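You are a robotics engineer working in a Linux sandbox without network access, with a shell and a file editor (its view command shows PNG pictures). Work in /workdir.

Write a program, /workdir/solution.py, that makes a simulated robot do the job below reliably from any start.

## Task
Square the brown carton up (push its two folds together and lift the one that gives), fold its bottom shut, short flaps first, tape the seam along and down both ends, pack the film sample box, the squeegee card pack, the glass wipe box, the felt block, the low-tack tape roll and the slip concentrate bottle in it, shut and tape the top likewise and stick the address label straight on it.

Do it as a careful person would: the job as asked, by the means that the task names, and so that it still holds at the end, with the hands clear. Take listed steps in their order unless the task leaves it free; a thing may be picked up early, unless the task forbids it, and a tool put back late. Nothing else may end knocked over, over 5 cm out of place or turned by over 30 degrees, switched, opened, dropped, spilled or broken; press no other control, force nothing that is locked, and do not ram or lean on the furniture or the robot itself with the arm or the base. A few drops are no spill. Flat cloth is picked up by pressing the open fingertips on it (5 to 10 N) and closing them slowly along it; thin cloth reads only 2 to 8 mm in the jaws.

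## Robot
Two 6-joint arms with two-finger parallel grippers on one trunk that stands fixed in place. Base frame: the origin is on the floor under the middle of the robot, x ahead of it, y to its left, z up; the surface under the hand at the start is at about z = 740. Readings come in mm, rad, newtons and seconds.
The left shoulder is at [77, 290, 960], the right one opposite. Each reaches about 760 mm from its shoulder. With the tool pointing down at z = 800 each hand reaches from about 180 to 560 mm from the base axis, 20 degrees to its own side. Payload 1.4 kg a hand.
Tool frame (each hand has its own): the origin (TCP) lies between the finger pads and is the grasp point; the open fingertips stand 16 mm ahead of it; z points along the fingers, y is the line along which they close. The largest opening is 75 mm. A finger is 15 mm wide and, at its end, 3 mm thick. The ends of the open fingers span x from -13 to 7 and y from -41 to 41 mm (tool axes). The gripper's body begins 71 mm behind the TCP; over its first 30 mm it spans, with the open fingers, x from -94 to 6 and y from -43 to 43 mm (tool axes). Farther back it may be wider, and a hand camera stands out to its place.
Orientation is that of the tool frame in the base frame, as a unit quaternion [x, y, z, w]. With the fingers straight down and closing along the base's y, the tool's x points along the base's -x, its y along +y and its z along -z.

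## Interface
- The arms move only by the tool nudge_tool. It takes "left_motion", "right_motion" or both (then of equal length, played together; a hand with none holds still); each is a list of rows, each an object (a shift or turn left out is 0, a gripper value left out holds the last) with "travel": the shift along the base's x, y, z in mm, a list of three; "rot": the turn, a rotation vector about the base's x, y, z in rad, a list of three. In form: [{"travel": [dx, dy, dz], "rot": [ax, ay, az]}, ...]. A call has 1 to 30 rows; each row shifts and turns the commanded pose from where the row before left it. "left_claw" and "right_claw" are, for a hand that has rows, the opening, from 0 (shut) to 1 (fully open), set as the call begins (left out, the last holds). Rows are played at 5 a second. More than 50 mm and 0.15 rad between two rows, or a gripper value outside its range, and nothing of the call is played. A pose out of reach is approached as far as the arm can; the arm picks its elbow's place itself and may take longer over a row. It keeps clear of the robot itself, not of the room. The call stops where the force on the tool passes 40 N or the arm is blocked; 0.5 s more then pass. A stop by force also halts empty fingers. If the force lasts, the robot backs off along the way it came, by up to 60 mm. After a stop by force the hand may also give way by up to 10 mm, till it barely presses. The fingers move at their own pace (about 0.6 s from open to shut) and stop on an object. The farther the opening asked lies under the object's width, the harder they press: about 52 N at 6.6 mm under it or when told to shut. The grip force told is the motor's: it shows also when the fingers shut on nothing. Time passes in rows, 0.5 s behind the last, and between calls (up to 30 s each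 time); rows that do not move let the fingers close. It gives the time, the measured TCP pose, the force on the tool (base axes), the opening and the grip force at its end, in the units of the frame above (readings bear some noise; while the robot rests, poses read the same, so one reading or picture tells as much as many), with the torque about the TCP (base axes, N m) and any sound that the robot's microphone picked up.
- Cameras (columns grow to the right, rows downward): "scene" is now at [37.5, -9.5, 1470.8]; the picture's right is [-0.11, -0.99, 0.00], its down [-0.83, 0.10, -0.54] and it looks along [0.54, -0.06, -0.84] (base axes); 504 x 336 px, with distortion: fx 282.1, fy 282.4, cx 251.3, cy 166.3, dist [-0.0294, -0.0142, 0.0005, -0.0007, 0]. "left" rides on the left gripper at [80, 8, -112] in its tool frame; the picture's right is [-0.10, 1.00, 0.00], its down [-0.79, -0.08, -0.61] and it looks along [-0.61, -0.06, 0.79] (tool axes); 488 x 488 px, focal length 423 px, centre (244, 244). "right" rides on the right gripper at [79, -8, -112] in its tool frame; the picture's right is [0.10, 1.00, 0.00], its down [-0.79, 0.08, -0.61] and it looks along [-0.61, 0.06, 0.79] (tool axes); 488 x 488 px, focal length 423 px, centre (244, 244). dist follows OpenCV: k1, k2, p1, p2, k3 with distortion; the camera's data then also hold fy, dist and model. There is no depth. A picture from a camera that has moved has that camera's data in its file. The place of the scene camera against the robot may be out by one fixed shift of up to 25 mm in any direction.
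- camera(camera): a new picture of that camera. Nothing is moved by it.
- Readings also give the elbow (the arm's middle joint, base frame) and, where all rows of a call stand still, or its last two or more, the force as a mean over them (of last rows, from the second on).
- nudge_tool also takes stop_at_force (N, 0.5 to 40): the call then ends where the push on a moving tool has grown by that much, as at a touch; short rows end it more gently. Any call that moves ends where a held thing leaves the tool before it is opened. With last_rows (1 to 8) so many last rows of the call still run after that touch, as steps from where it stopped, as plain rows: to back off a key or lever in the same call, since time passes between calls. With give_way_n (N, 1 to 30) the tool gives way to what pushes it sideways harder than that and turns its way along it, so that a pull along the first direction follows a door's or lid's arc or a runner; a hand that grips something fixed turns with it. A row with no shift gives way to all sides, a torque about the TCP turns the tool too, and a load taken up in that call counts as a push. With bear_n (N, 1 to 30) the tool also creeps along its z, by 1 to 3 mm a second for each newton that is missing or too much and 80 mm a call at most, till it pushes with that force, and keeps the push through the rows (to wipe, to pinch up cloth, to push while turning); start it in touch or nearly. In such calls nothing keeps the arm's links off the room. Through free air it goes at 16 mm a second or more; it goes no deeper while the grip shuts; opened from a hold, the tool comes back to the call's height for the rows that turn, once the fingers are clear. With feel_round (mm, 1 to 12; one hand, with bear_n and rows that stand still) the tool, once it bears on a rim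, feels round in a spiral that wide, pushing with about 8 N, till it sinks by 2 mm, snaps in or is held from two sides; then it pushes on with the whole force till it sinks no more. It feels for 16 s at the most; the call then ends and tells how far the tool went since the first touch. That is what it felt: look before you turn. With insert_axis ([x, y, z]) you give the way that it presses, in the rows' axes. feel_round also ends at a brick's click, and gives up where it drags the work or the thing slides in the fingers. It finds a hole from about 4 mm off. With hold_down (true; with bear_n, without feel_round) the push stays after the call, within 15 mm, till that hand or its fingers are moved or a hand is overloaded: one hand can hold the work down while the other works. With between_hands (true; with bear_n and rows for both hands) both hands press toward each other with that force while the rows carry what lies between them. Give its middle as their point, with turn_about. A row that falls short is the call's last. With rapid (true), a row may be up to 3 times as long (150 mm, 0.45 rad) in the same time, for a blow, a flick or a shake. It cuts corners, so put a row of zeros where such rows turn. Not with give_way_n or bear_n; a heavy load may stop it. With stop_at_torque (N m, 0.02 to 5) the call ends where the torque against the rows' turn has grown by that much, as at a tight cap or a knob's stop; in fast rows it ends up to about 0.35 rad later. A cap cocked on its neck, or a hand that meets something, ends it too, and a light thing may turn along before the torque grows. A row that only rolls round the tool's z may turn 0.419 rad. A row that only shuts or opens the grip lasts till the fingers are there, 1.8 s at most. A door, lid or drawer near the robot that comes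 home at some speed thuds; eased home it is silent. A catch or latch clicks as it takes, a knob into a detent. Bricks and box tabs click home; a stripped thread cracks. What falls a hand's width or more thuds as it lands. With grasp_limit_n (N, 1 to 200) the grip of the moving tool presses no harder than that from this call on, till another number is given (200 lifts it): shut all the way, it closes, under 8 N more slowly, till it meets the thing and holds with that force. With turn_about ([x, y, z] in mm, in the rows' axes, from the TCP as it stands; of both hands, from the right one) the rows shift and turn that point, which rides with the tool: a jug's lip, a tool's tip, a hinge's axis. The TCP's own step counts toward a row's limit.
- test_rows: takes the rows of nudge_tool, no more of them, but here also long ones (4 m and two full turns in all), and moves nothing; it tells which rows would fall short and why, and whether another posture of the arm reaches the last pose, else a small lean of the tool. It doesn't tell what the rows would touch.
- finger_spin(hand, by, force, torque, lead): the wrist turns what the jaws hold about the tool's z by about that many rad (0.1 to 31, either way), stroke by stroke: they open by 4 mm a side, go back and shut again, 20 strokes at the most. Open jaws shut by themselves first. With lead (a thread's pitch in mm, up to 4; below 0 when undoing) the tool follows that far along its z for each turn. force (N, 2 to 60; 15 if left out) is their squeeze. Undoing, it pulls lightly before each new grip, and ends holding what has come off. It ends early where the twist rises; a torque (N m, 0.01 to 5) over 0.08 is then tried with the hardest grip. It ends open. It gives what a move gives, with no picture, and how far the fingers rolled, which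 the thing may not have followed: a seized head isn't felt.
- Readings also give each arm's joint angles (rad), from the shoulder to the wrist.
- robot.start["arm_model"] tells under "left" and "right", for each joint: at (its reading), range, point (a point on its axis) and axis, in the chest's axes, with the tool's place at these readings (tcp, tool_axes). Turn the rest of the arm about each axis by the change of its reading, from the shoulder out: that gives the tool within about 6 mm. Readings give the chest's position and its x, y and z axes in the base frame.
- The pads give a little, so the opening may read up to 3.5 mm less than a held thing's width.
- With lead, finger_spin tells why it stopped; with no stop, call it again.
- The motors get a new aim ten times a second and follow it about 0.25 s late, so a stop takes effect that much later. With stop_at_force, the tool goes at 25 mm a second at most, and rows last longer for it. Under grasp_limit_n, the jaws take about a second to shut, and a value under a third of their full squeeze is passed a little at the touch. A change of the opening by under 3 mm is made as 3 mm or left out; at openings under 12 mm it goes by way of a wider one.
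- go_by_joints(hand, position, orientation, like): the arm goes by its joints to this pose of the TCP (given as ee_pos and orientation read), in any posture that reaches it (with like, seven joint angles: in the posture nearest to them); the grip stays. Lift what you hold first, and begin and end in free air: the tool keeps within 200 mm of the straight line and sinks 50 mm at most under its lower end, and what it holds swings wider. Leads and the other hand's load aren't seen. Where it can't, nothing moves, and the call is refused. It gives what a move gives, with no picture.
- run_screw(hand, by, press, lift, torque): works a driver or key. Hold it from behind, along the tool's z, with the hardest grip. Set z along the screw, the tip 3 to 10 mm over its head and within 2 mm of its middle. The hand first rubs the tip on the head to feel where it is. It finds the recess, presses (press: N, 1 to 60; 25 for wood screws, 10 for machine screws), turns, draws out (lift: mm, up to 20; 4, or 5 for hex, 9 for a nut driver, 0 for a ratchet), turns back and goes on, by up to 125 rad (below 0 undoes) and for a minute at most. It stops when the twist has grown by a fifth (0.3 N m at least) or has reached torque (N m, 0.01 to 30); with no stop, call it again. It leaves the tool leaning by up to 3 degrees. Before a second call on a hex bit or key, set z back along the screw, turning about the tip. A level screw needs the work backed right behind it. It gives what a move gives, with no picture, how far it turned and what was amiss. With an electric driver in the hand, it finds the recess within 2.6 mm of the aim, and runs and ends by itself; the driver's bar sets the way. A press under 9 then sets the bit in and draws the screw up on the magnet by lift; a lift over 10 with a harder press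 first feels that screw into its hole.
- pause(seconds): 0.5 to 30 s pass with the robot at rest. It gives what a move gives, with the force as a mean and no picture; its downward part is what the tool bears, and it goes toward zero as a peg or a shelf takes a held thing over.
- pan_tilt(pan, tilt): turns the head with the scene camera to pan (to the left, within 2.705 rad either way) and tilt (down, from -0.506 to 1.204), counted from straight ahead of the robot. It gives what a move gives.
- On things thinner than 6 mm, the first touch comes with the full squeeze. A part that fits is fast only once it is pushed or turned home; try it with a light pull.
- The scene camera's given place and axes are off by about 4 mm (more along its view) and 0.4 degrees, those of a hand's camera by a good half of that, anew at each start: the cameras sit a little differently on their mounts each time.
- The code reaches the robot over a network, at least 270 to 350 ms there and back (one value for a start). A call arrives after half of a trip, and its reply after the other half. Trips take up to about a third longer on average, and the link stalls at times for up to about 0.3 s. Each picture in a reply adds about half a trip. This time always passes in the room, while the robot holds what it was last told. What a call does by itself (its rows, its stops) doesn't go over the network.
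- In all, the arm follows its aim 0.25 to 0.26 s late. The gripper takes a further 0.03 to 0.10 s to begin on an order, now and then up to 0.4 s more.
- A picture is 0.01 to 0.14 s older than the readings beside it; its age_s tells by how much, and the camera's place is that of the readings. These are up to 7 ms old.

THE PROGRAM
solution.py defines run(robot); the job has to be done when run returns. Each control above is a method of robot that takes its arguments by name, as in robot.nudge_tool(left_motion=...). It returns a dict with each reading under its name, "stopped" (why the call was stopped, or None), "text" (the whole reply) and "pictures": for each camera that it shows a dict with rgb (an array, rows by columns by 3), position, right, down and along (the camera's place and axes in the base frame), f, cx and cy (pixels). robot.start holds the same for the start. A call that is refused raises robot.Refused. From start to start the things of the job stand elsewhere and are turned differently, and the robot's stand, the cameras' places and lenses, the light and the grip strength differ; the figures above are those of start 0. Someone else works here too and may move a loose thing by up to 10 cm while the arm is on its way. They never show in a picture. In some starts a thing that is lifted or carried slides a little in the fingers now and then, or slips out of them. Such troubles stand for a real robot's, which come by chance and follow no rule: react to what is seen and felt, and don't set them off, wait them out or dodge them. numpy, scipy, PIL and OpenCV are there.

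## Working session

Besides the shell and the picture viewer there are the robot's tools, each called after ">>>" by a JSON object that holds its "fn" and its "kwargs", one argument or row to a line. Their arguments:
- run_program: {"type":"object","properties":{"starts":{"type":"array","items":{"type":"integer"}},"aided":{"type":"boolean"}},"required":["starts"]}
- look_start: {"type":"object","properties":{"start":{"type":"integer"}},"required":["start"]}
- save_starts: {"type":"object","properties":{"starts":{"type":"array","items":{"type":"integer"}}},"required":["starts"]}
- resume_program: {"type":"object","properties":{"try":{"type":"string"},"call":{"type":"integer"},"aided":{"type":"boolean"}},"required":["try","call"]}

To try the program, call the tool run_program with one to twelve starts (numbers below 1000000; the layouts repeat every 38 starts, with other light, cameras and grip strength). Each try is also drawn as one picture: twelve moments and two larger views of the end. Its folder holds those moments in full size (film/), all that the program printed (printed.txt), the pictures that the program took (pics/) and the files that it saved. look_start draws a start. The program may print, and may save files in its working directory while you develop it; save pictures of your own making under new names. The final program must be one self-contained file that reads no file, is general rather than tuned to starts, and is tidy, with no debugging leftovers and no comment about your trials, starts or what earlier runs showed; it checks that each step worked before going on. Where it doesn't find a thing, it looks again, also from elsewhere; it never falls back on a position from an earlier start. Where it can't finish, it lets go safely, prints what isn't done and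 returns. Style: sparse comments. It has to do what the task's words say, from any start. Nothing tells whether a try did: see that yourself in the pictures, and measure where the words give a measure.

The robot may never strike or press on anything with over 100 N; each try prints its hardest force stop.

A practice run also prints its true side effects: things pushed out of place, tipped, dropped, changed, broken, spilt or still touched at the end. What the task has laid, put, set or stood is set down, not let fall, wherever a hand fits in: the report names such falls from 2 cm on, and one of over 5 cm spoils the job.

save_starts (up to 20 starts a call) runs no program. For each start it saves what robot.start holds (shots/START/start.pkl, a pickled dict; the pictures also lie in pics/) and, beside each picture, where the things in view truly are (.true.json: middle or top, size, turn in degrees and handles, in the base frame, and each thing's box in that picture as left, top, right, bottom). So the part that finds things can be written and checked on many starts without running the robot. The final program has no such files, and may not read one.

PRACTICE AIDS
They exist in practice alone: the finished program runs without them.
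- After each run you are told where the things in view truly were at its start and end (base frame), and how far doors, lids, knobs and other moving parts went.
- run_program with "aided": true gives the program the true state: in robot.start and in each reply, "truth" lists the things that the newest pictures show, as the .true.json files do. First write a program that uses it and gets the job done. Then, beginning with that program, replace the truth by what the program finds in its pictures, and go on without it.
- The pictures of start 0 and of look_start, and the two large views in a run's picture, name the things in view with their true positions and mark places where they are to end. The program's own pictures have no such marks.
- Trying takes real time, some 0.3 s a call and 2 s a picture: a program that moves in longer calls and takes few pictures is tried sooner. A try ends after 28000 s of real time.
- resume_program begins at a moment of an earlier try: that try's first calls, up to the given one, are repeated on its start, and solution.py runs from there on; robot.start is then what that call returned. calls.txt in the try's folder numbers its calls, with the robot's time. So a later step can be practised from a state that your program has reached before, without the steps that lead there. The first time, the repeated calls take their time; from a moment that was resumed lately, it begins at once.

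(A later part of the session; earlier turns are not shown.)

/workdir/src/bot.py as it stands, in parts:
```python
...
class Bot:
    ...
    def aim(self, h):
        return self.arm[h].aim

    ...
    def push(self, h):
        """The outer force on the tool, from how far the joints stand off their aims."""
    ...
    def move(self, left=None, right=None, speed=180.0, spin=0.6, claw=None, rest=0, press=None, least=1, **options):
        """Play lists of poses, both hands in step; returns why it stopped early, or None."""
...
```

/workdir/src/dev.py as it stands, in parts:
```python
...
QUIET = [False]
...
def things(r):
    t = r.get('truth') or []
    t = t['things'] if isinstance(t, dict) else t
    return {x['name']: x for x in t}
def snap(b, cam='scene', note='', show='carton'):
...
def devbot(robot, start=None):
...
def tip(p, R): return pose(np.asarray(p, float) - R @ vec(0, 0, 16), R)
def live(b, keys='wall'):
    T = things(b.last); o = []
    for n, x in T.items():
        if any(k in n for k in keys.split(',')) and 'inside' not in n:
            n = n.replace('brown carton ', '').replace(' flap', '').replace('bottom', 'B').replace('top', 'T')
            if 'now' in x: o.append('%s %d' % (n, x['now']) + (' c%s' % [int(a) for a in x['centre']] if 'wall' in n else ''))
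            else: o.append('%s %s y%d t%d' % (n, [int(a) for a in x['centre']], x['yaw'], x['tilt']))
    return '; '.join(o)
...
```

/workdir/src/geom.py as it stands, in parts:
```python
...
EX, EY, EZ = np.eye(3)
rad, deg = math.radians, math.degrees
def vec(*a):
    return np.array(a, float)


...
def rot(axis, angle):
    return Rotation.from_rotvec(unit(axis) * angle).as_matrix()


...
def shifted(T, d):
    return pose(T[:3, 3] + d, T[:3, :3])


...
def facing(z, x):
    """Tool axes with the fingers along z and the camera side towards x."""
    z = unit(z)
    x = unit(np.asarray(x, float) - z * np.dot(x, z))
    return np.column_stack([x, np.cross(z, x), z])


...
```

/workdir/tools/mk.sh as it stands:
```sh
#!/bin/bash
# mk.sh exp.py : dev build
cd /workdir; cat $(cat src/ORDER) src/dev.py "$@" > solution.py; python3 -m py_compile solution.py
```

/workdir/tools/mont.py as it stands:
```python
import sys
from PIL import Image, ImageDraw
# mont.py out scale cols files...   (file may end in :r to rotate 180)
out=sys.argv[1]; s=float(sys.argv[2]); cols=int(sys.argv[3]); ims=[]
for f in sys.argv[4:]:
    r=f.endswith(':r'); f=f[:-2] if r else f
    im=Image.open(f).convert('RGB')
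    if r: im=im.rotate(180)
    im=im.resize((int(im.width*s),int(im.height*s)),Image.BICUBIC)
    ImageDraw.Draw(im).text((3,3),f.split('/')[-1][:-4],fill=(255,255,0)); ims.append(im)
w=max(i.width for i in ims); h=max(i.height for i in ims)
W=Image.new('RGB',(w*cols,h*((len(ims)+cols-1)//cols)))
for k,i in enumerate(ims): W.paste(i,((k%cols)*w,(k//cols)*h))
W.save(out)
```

>>> {"fn": "resume_program", "kwargs": {
  "try": "runs/009_start15",
  "call": 19,
  "aided": true
}}

```text
start 15: the program ran to its end; ended at 60 s after 19 calls; force stops 0; side effects: none; picture: runs/011_start15/film.png
truly, at the start (base frame, mm): brown carton middle [445.0, 35.0, 742.0], turned -90.0 degrees; film sample box middle [599.0, 401.0, 758.0], turned -113.0 degrees; brown carton inside top [400.0, 35.0, 818.0], turned -90.0 degrees; squeegee card pack middle [481.0, 327.0, 749.0], turned 11.0 degrees; glass wipe box middle [629.0, 127.0, 754.0], turned 49.0 degrees; felt block middle [365.0, 252.0, 752.0], turned 155.0 degrees; low-tack tape roll middle [314.0, 398.0, 749.0], turned 112.0 degrees; slip concentrate bottle middle [697.0, 279.0, 775.0], turned -142.0 degrees; brown carton left bottom flap middle [360.0, 70.0, 748.0], turned to 0.0 degrees (shut 90.0, open 0.0); brown carton back bottom flap middle [356.0, -115.0, 751.0], turned to 0.0 degrees (shut 90.0, open 0.0); brown carton front bottom flap middle [356.0, 35.0, 742.0], turned to 0.0 degrees (shut 90.0, open 0.0); brown carton left wall middle [445.0, 70.0, 748.0], turned to 2.0 degrees (shut 90.0, open 0.0); brown carton back wall middle [445.0, -115.0, 751.0], turned to 178.0 degrees (shut 90.0, open 0.0); brown carton left top flap middle [530.0, 70.0, 748.0], turned to 0.0 degrees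 (shut 90.0, open 0.0); brown carton front top flap middle [534.0, 35.0, 742.0], turned to 0.0 degrees (shut 90.0, open 0.0); brown carton back top flap middle [534.0, -115.0, 751.0], turned to 0.0 degrees (shut 90.0, open 0.0)
truly, at the end (base frame, mm): brown carton middle [449.0, -21.0, 742.0], turned -92.0 degrees; film sample box middle [599.0, 401.0, 758.0], turned -113.0 degrees; squeegee card pack middle [481.0, 327.0, 749.0], turned 11.0 degrees; glass wipe box middle [629.0, 127.0, 754.0], turned 49.0 degrees; felt block middle [365.0, 252.0, 752.0], turned 155.0 degrees; low-tack tape roll middle [314.0, 398.0, 749.0], turned 112.0 degrees; address label middle [630.0, -285.0, 815.0], turned -90.0 degrees; brown carton back wall middle [448.0, -37.0, 895.0], turned to 96.0 degrees (shut 90.0, open 0.0); brown carton left wall middle [452.0, 83.0, 818.0], turned to 84.0 degrees (shut 90.0, open 0.0); brown carton right wall middle [445.0, -141.0, 818.0], turned to 84.0 degrees (shut 90.0, open 0.0); brown carton back top flap middle [537.0, -40.0, 895.0], turned to -1.1 degrees (shut 90.0, open 0.0); brown carton back bottom flap middle [359.0, -34.0, 895.0], turned to 0.0 degrees (shut 90.0, open 0.0); brown carton left bottom flap middle [367.0, 86.0, 818.0], turned to 0.0 degrees (shut 90.0, open 0.0); brown carton left top flap middle [537.0, 79.0, 818.0], turned to 1.3 degrees (shut 90.0, open 0.0); brown carton right top flap middle [530.0, -144.0, 818.0], turned to -0.0 degrees (shut 90.0, open 0.0); brown carton right bottom flap middle [360.0, -138.0, 818.0], turned to -0.0 degrees (shut 90.0, open 0.0)
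truly, parts that move: brown carton left bottom flap turns from 90 (shut) to 0 (open) degrees: 0 at the start, 0 to 0 on the way, 0 at the end; brown carton back bottom flap turns from 90 (shut) to 0 (open) degrees: 0 at the start, 0 to 0 on the way, 0 at the end; brown carton front bottom flap turns from 90 (shut) to 0 (open) degrees: 0 at the start, 0 to 0.8 on the way, 0.8 at the end; brown carton left wall turns from 90 (shut) to 0 (open) degrees: 2 at the start, 2 to 135 on the way, 84 at the end; brown carton back wall turns from 90 (shut) to 0 (open) degrees: 178 at the start, 45 to 178 on the way, 96 at the end; brown carton left top flap turns from 90 (shut) to 0 (open) degrees: 0 at the start, 0 to 4.6 on the way, 1.3 at the end; brown carton front top flap turns from 90 (shut) to 0 (open) degrees: 0 at the start, 0 to 0 on the way, 0 at the end; brown carton back top flap turns from 90 (shut) to 0 (open) degrees: 0 at the start, -1.7 to 0 on the way, -1.1 at the end
] [ 3.7 -1.8  0.6] [-0.1  5.   0.6] left wall 69 c[446, 119, 816]; right wall 69 c[451, -105, 813]; back wall 110 c[449, -20, 886]
80 [ 7.7 19.7 10.2] [ 0.9 -1.9  5. ] [ 3.7 -1.8  0.7] [-0.1  4.7  0.5] left wall 88 c[445, 142, 821]; right wall 88 c[451, -81, 819]; back wall 91 c[448, 28, 897]
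  !! margin right 0.0 [0.64, 1.02, 0.66, 1.53, 1.99, 0.63]
90 [7.2 3.6 7.2] [ 1.2 -4.5  3.9] [ 3.8 -1.9  0.7] [-0.2  4.6  0.9] left wall 92 c[445, 145, 821]; right wall 92 c[451, -78, 819]; back wall 87 c[448, 36, 897]
  !! margin right -0.27 [0.69, 1.25, 0.23, 1.77, 2.01, 0.69]
100 [ 42.4  21.9 -11.7] [ 3.7 -4.7  0.9] [9.3 1.3 1.1] [0.3 5.3 3.8] left wall 135 c[455, 135, 831]; right wall 135 c[474, -85, 804]; back wall 45 c[460, 70, 879]
SNAP right  wall 8 left wall 135 c[454, 136, 831]; right wall 135 c[470, -85, 805]; back wall 45 c[458, 71, 879]
SNAP scene  wall 9 brown carton [466, -20, 756] y-86 t7; left wall 135 c[454, 136, 831]; right wall 135 c[470, -85, 805]; back wall 45 c[458, 71, 879]; left B 0; right T 0; left T 4; back T -1; right B 0; back B 0; front B 0
CK over 39.5
  !! margin right -0.27 [0.69, 1.25, 0.23, 1.77, 2.01, 0.69]
left wall 133 c[454, 135, 831]; right wall 133 c[471, -85, 805]; back wall 47 c[459, 68, 881]
  !! margin right -0.28 [0.67, 1.23, 0.23, 1.79, 2.02, 0.66]
[56.  39.7  5.3] [ 0.6 -0.   2.8] left wall 113 c[454, 127, 812]; back wall 66 c[461, 45, 883]; right wall 113 c[472, -95, 813]
  !! margin right -0.28 [0.66, 1.23, 0.23, 1.79, 2.02, 0.66]
[33.  23.6 -1.4] [1.1 0.4 1.1] left wall 103 c[453, 110, 816]; back wall 76 c[453, 16, 891]; right wall 103 c[454, -114, 817]
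  !! margin right -0.12 [0.64, 1.07, 0.52, 1.65, 2.02, 0.64]
[16.9 11.6 -4.9] [ 0.8 -0.2 -0.5] back wall 92 c[448, -28, 895]; left wall 87 c[452, 87, 819]; right wall 87 c[445, -136, 819]
  !! margin right -0.06 [0.61, 0.98, 0.65, 1.6, 2.03, 0.61]
[ 7.3  5.7 -2.6] [ 0.4 -0.2 -0.6] back wall 96 c[448, -37, 895]; left wall 84 c[452, 83, 818]; right wall 84 c[445, -141, 818]
back wall 96 c[448, -37, 895]; left wall 84 c[452, 83, 818]; right wall 84 c[445, -141, 818]
back wall 96 c[448, -37, 895]; left wall 84 c[452, 83, 818]; right wall 84 c[445, -141, 818]
back wall 96 c[448, -37, 895]; left wall 84 c[452, 83, 818]; right wall 84 c[445, -141, 818]
SNAP scene  wall 16 brown carton [449, -21, 742] y-92 t0; back wall 96 c[448, -37, 895]; left wall 84 c[452, 83, 818]; right wall 84 c[445, -141, 818]; back T -1; back B 0; left B 0; left T 1; right T 0; right B 0
CK free 59.1
```

```bash
cd /workdir; head -8 runs/011_start15/printed.txt | cut -c1-250; P=runs/011_start15/pics; ls $P | grep png; python3 tools/mont.py v/a.png 1.5 2 $(ls $P/*.png | tail -3)
```

```text
SNAP scene  wall 1 left wall 21 c[448, 77, 772]; right wall 21 c[458, -145, 769]; back wall 158 c[456, -104, 800]
25 [17.4  4.3  8.2] [  1.4 -11.2   2.6] [ 3.  -1.6 -0.5] [ 0.  11.1 -0.6] left wall 26 c[448, 79, 779]; right wall 26 c[458, -142, 775]; back wall 153 c[456, -98, 813]
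35 [13.3  3.1  6.6] [ 1.  -7.6  2.3] [ 3.6 -1.7  0.1] [-0.1  7.2  0.2] left wall 35 c[447, 85, 789]; right wall 35 c[454, -137, 786]; back wall 144 c[452, -87, 833]
50 [10.6  4.5  8.7] [ 0.6 -5.4  3.7] [ 3.6 -1.8  0.6] [-0.1  5.2  0.3] left wall 51 c[446, 99, 804]; right wall 51 c[452, -124, 801]; back wall 128 c[450, -59, 863]
65 [ 9.2 10.  11. ] [ 0.5 -4.   4.7] [ 3.7 -1.8  0.6] [-0.1  5.   0.6] left wall 69 c[446, 119, 816]; right wall 69 c[451, -105, 813]; back wall 110 c[449, -20, 886]
80 [ 7.7 19.7 10.2] [ 0.9 -1.9  5. ] [ 3.7 -1.8  0.7] [-0.1  4.7  0.5] left wall 88 c[445, 142, 821]; right wall 88 c[451, -81, 819]; back wall 91 c[448, 28, 897]
  !! margin right 0.0 [0.64, 1.02, 0.66, 1.53, 1.99, 0.63]
90 [7.2 3.6 7.2] [ 1.2 -4.5  3.9] [ 3.8 -1.9  0.7] [-0.2  4.6  0.9] left wall 92 c[445, 145, 821]; right wall 92 c[451, -78, 819]; back wall 87 c[448, 36, 897]
026_scene.png
036_right.png
037_scene.png
049_scene.png
```

View /workdir/v/a.png

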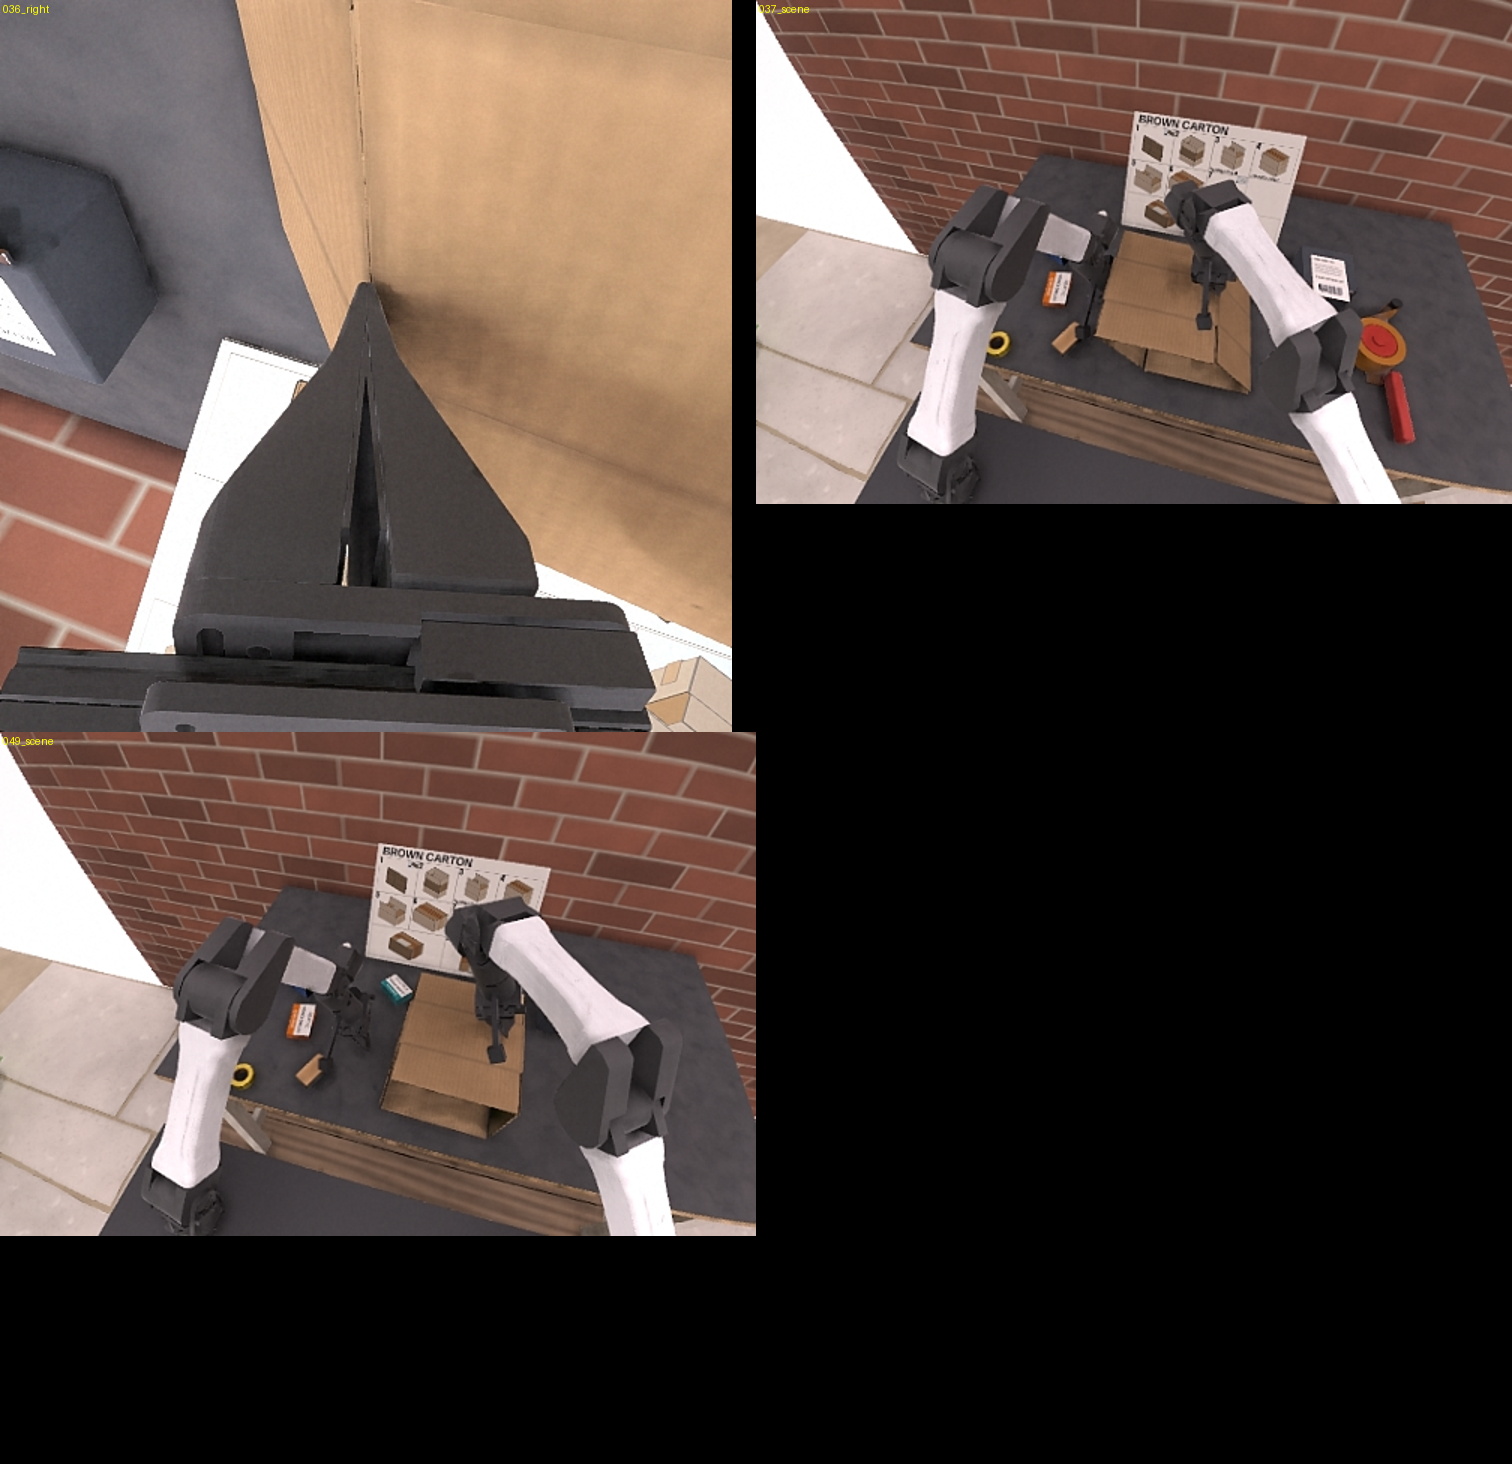

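```bash
cd /workdir
cat > exp/e5.py <<'E'
def run(robot):
    b=devbot(robot,15); QUIET[0]=True
    r=snap(b,show='xx'); T=things(r); fl=T['brown carton back bottom flap']; print(fl)
    H=vec(*fl['pivot']); RL=facing([0.3,-0.6,-0.8],-EX)
    b.move(left=shifted(b.aim('left'),(0,30,180)),right=shifted(b.aim('right'),(-20,-50,40)))
    b.move(left=tip((450,20,930),RL),right=tip(H+vec(-55,-30,40),facing([0.6,0.4,-0.7],[0,0,1])@rot(EZ,rad(0))) if 0 else tip(H+vec(-55,-30,40),facing([0.6,0.4,-0.7],-EX)))
    b.move(left=tip((450,20,896),RL),speed=40); b.move(press={'left':(0,0,-8)},least=4); print(live(b))
    def at(a,off=3):
        d=vec(-math.cos(rad(a)),0,-math.sin(rad(a))); n=vec(-math.sin(rad(a)),0,math.cos(rad(a)))
        t=rad(np.interp(a,[0,90,150],[40,55,75]))
        return tip(H+d*60+n*off+vec(0,-30,0),facing([math.sin(t),0.35,-math.cos(t)],-EX+EZ*-1))
    for a in (20,45,70,90,90,110):
        b.move(right=[at(x) for x in np.arange(-10,a+1,5)],speed=60,rest=2); f=b.push('right'); s=live(b,'back bottom,left wall,left bottom,right bottom')
        b.move(right=[at(x) for x in np.arange(a,-11,-10)],speed=60,rest=2)
        print(a,f,s,'->',live(b,'back bottom'))
    snap(b)
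E
tools/mk.sh exp/e5.py
```

```text
(no output)
```

>>> {"fn": "resume_program", "kwargs": {
  "try": "runs/011_start15",
  "call": 37,
  "aided": true
}}

```text
start 15: the program ran to its end; ended at 117 s after 19 calls; force stops 0; side effects: kit carton back is still touched; picture: runs/012_start15/film.png
truly, at the start (base frame, mm): brown carton middle [445.0, 35.0, 742.0], turned -90.0 degrees; film sample box middle [599.0, 401.0, 758.0], turned -113.0 degrees; brown carton inside top [400.0, 35.0, 818.0], turned -90.0 degrees; squeegee card pack middle [481.0, 327.0, 749.0], turned 11.0 degrees; glass wipe box middle [629.0, 127.0, 754.0], turned 49.0 degrees; felt block middle [365.0, 252.0, 752.0], turned 155.0 degrees; low-tack tape roll middle [314.0, 398.0, 749.0], turned 112.0 degrees; slip concentrate bottle middle [697.0, 279.0, 775.0], turned -142.0 degrees; brown carton left bottom flap middle [360.0, 70.0, 748.0], turned to 0.0 degrees (shut 90.0, open 0.0); brown carton back bottom flap middle [356.0, -115.0, 751.0], turned to 0.0 degrees (shut 90.0, open 0.0); brown carton front bottom flap middle [356.0, 35.0, 742.0], turned to 0.0 degrees (shut 90.0, open 0.0); brown carton left wall middle [445.0, 70.0, 748.0], turned to 2.0 degrees (shut 90.0, open 0.0); brown carton back wall middle [445.0, -115.0, 751.0], turned to 178.0 degrees (shut 90.0, open 0.0); brown carton left top flap middle [530.0, 70.0, 748.0], turned to 0.0 degrees (shut 90.0, open 0.0); brown carton front top flap middle [534.0, 35.0, 742.0], turned to 0.0 degrees (shut 90.0, open 0.0); brown carton back top flap middle [534.0, -115.0, 751.0], turned to 0.0 degrees (shut 90.0, open 0.0)
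truly, at the end (base frame, mm): brown carton middle [477.0, -13.0, 742.0], turned -78.0 degrees; film sample box middle [599.0, 401.0, 758.0], turned -113.0 degrees; squeegee card pack middle [481.0, 327.0, 749.0], turned 11.0 degrees; felt block middle [365.0, 252.0, 752.0], turned 155.0 degrees; low-tack tape roll middle [314.0, 398.0, 749.0], turned 112.0 degrees; address label middle [630.0, -285.0, 815.0], turned -90.0 degrees; brown carton back wall middle [480.0, -30.0, 894.0], turned to 96.8 degrees (shut 90.0, open 0.0); brown carton back bottom flap middle [401.0, -46.0, 871.0], turned to 38.0 degrees (shut 90.0, open 0.0); brown carton left wall middle [455.0, 88.0, 818.0], turned to 83.2 degrees (shut 90.0, open 0.0); brown carton back top flap middle [567.0, -12.0, 895.0], turned to -1.0 degrees (shut 90.0, open 0.0); brown carton left bottom flap middle [372.0, 71.0, 818.0], turned to 0.0 degrees (shut 90.0, open 0.0); brown carton left top flap middle [539.0, 105.0, 818.0], turned to 1.3 degrees (shut 90.0, open 0.0); brown carton right bottom flap middle [418.0, -149.0, 818.0], turned to -1.9 degrees (shut 90.0, open 0.0); brown carton right wall middle [501.0, -131.0, 818.0], turned to 83.2 degrees (shut 90.0, open 0.0); brown carton front bottom flap middle [390.0, -31.0, 742.0], turned to 0.7 degrees (shut 90.0, open 0.0); brown carton front top flap middle [564.0, 5.0, 742.0], turned to 0.0 degrees (shut 90.0, open 0.0)
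truly, parts that move: brown carton left bottom flap turns from 90 (shut) to 0 (open) degrees: 0 at the start, 0 to 0 on the way, 0 at the end; brown carton back bottom flap turns from 90 (shut) to 0 (open) degrees: 0 at the start, 0 to 66.6 on the way, 38 at the end; brown carton front bottom flap turns from 90 (shut) to 0 (open) degrees: 0 at the start, 0 to 0.8 on the way, 0.7 at the end; brown carton left wall turns from 90 (shut) to 0 (open) degrees: 2 at the start, 2 to 135 on the way, 83.2 at the end; brown carton back wall turns from 90 (shut) to 0 (open) degrees: 178 at the start, 45 to 178 on the way, 96.8 at the end; brown carton left top flap turns from 90 (shut) to 0 (open) degrees: 0 at the start, 0 to 4.6 on the way, 1.3 at the end; brown carton front top flap turns from 90 (shut) to 0 (open) degrees: 0 at the start, 0 to 0 on the way, 0 at the end; brown carton back top flap turns from 90 (shut) to 0 (open) degrees: 0 at the start, -1.7 to 0 on the way, -1 at the end
SNAP scene  wall 16 
{'name': 'brown carton back bottom flap', 'centre': [359.0, -34.0, 895.0], 'handles': [[328.0, -69.0, 895.0]], 'moves': 'turns', 'axis': [-0.03, -1.0, 0.0], 'pivot': [397.0, -35.0, 895.0], 'now': 0.0, 'shut_open': [90.0, 0.0]}
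  !! margin right -0.03 [0.58, 0.91, 0.74, 1.56, 2.03, 0.58]
back wall 96 c[448, -39, 894]; left wall 83 c[452, 82, 818]; right wall 83 c[445, -142, 818]
20 [-2.7 -1.6  3.4] back B 12; left wall 83 c[452, 82, 818]; right B 0; left B 0 -> back B 1
45 [-4.2 -2.5  4.7] back B 40; right B -2; left wall 83 c[452, 82, 818]; left B 0 -> back B 18
70 [-7.9 -3.9  8.2] back B 64; right B -6; left wall 83 c[453, 83, 818]; left B 0 -> back B 31
90 [-5.3 -0.6  3. ] back B 66; right B -7; left wall 83 c[455, 84, 818]; left B 0 -> back B 35
90 [-5.1 -0.8  2.5] back B 66; right B -7; left wall 83 c[455, 84, 818]; left B 0 -> back B 37
110 [-8.7 -2.9  5.5] back B 66; right B -8; left wall 83 c[456, 88, 818]; left B 0 -> back B 38
SNAP scene  wall 43 brown carton [477, -13, 742] y-78 t0; back wall 96 c[480, -30, 894]; back B 38; left wall 83 c[455, 88, 818]; back T -1; left B 0; left T 1; right B -1; right wall 83 c[501, -131, 818]; front B 0; carton leaflet [829, 30, 873] y-90 t0
```

```bash
cd /workdir; ls -la . src exp tools runs
```

```text
.:
total 72
drwxr-xr-x 12 agent agent  4096 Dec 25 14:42 .
drwxr-xr-x 22 root  root   4096 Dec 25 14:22 ..
drwxr-xr-x  2 agent agent  4096 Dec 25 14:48 __pycache__
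drwxr-xr-x  2 agent agent  4096 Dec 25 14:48 ck
drwxr-xr-x  2 agent agent  4096 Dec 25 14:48 exp
drwxr-xr-x  2 agent agent  4096 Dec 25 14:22 pics
drwxr-xr-x 14 agent agent  4096 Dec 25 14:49 runs
drwxr-xr-x 40 agent agent  4096 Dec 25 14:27 shots
-rw-r--r--  1 agent agent 19821 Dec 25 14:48 solution.py
drwxr-xr-x  2 agent agent  4096 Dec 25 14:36 src
drwxr-xr-x  3 agent agent  4096 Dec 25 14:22 start0
drwxr-xr-x  2 agent agent  4096 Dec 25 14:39 tools
drwxr-xr-x  2 agent agent  4096 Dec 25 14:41 v

exp:
total 28
drwxr-xr-x  2 agent agent 4096 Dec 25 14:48 .
drwxr-xr-x 12 agent agent 4096 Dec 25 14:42 ..
-rw-r--r--  1 agent agent 1194 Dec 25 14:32 e1.py
-rw-r--r--  1 agent agent 1746 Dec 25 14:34 e2.py
-rw-r--r--  1 agent agent 1421 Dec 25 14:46 e3.py
-rw-r--r--  1 agent agent 1006 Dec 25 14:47 e4.py
-rw-r--r--  1 agent agent 1159 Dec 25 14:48 e5.py

runs:
total 56
drwxr-xr-x 14 agent agent 4096 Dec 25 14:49 .
drwxr-xr-x 12 agent agent 4096 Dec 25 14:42 ..
drwxr-xr-x  3 agent agent 4096 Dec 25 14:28 003_start4
drwxr-xr-x  4 agent agent 4096 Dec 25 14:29 004_start5
drwxr-xr-x  4 agent agent 4096 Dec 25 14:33 005_start0
drwxr-xr-x  4 agent agent 4096 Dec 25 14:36 006_start15
drwxr-xr-x  4 agent agent 4096 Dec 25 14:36 006_start2
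drwxr-xr-x  4 agent agent 4096 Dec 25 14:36 006_start20
drwxr-xr-x  4 agent agent 4096 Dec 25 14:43 007_start15
drwxr-xr-x  4 agent agent 4096 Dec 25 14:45 008_start15
drwxr-xr-x  4 agent agent 4096 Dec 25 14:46 009_start15
drwxr-xr-x  3 agent agent 4096 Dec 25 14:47 010_start15
drwxr-xr-x  4 agent agent 4096 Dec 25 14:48 011_start15
drwxr-xr-x  4 agent agent 4096 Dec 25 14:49 012_start15

src:
total 40
drwxr-xr-x  2 agent agent 4096 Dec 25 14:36 .
drwxr-xr-x 12 agent agent 4096 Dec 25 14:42 ..
-rw-r--r--  1 agent agent   34 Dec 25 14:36 ORDER
-rw-r--r--  1 agent agent 1467 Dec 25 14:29 base0.py
-rw-r--r--  1 agent agent 9723 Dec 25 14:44 bot.py
-rw-r--r--  1 agent agent 2059 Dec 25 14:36 cam.py
-rw-r--r--  1 agent agent 3295 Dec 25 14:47 dev.py
-rw-r--r--  1 agent agent 3585 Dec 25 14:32 geom.py

tools:
total 28
drwxr-xr-x  2 agent agent 4096 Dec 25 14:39 .
drwxr-xr-x 12 agent agent 4096 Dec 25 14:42 ..
-rw-r--r--  1 agent agent 3505 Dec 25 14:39 fitcal.py
-rw-r--r--  1 agent agent  997 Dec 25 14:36 lib.py
-rwxr-xr-x  1 agent agent  138 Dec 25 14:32 mk.sh
-rw-r--r--  1 agent agent  662 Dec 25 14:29 mont.py
-rw-r--r--  1 agent agent  282 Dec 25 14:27 up.py
```

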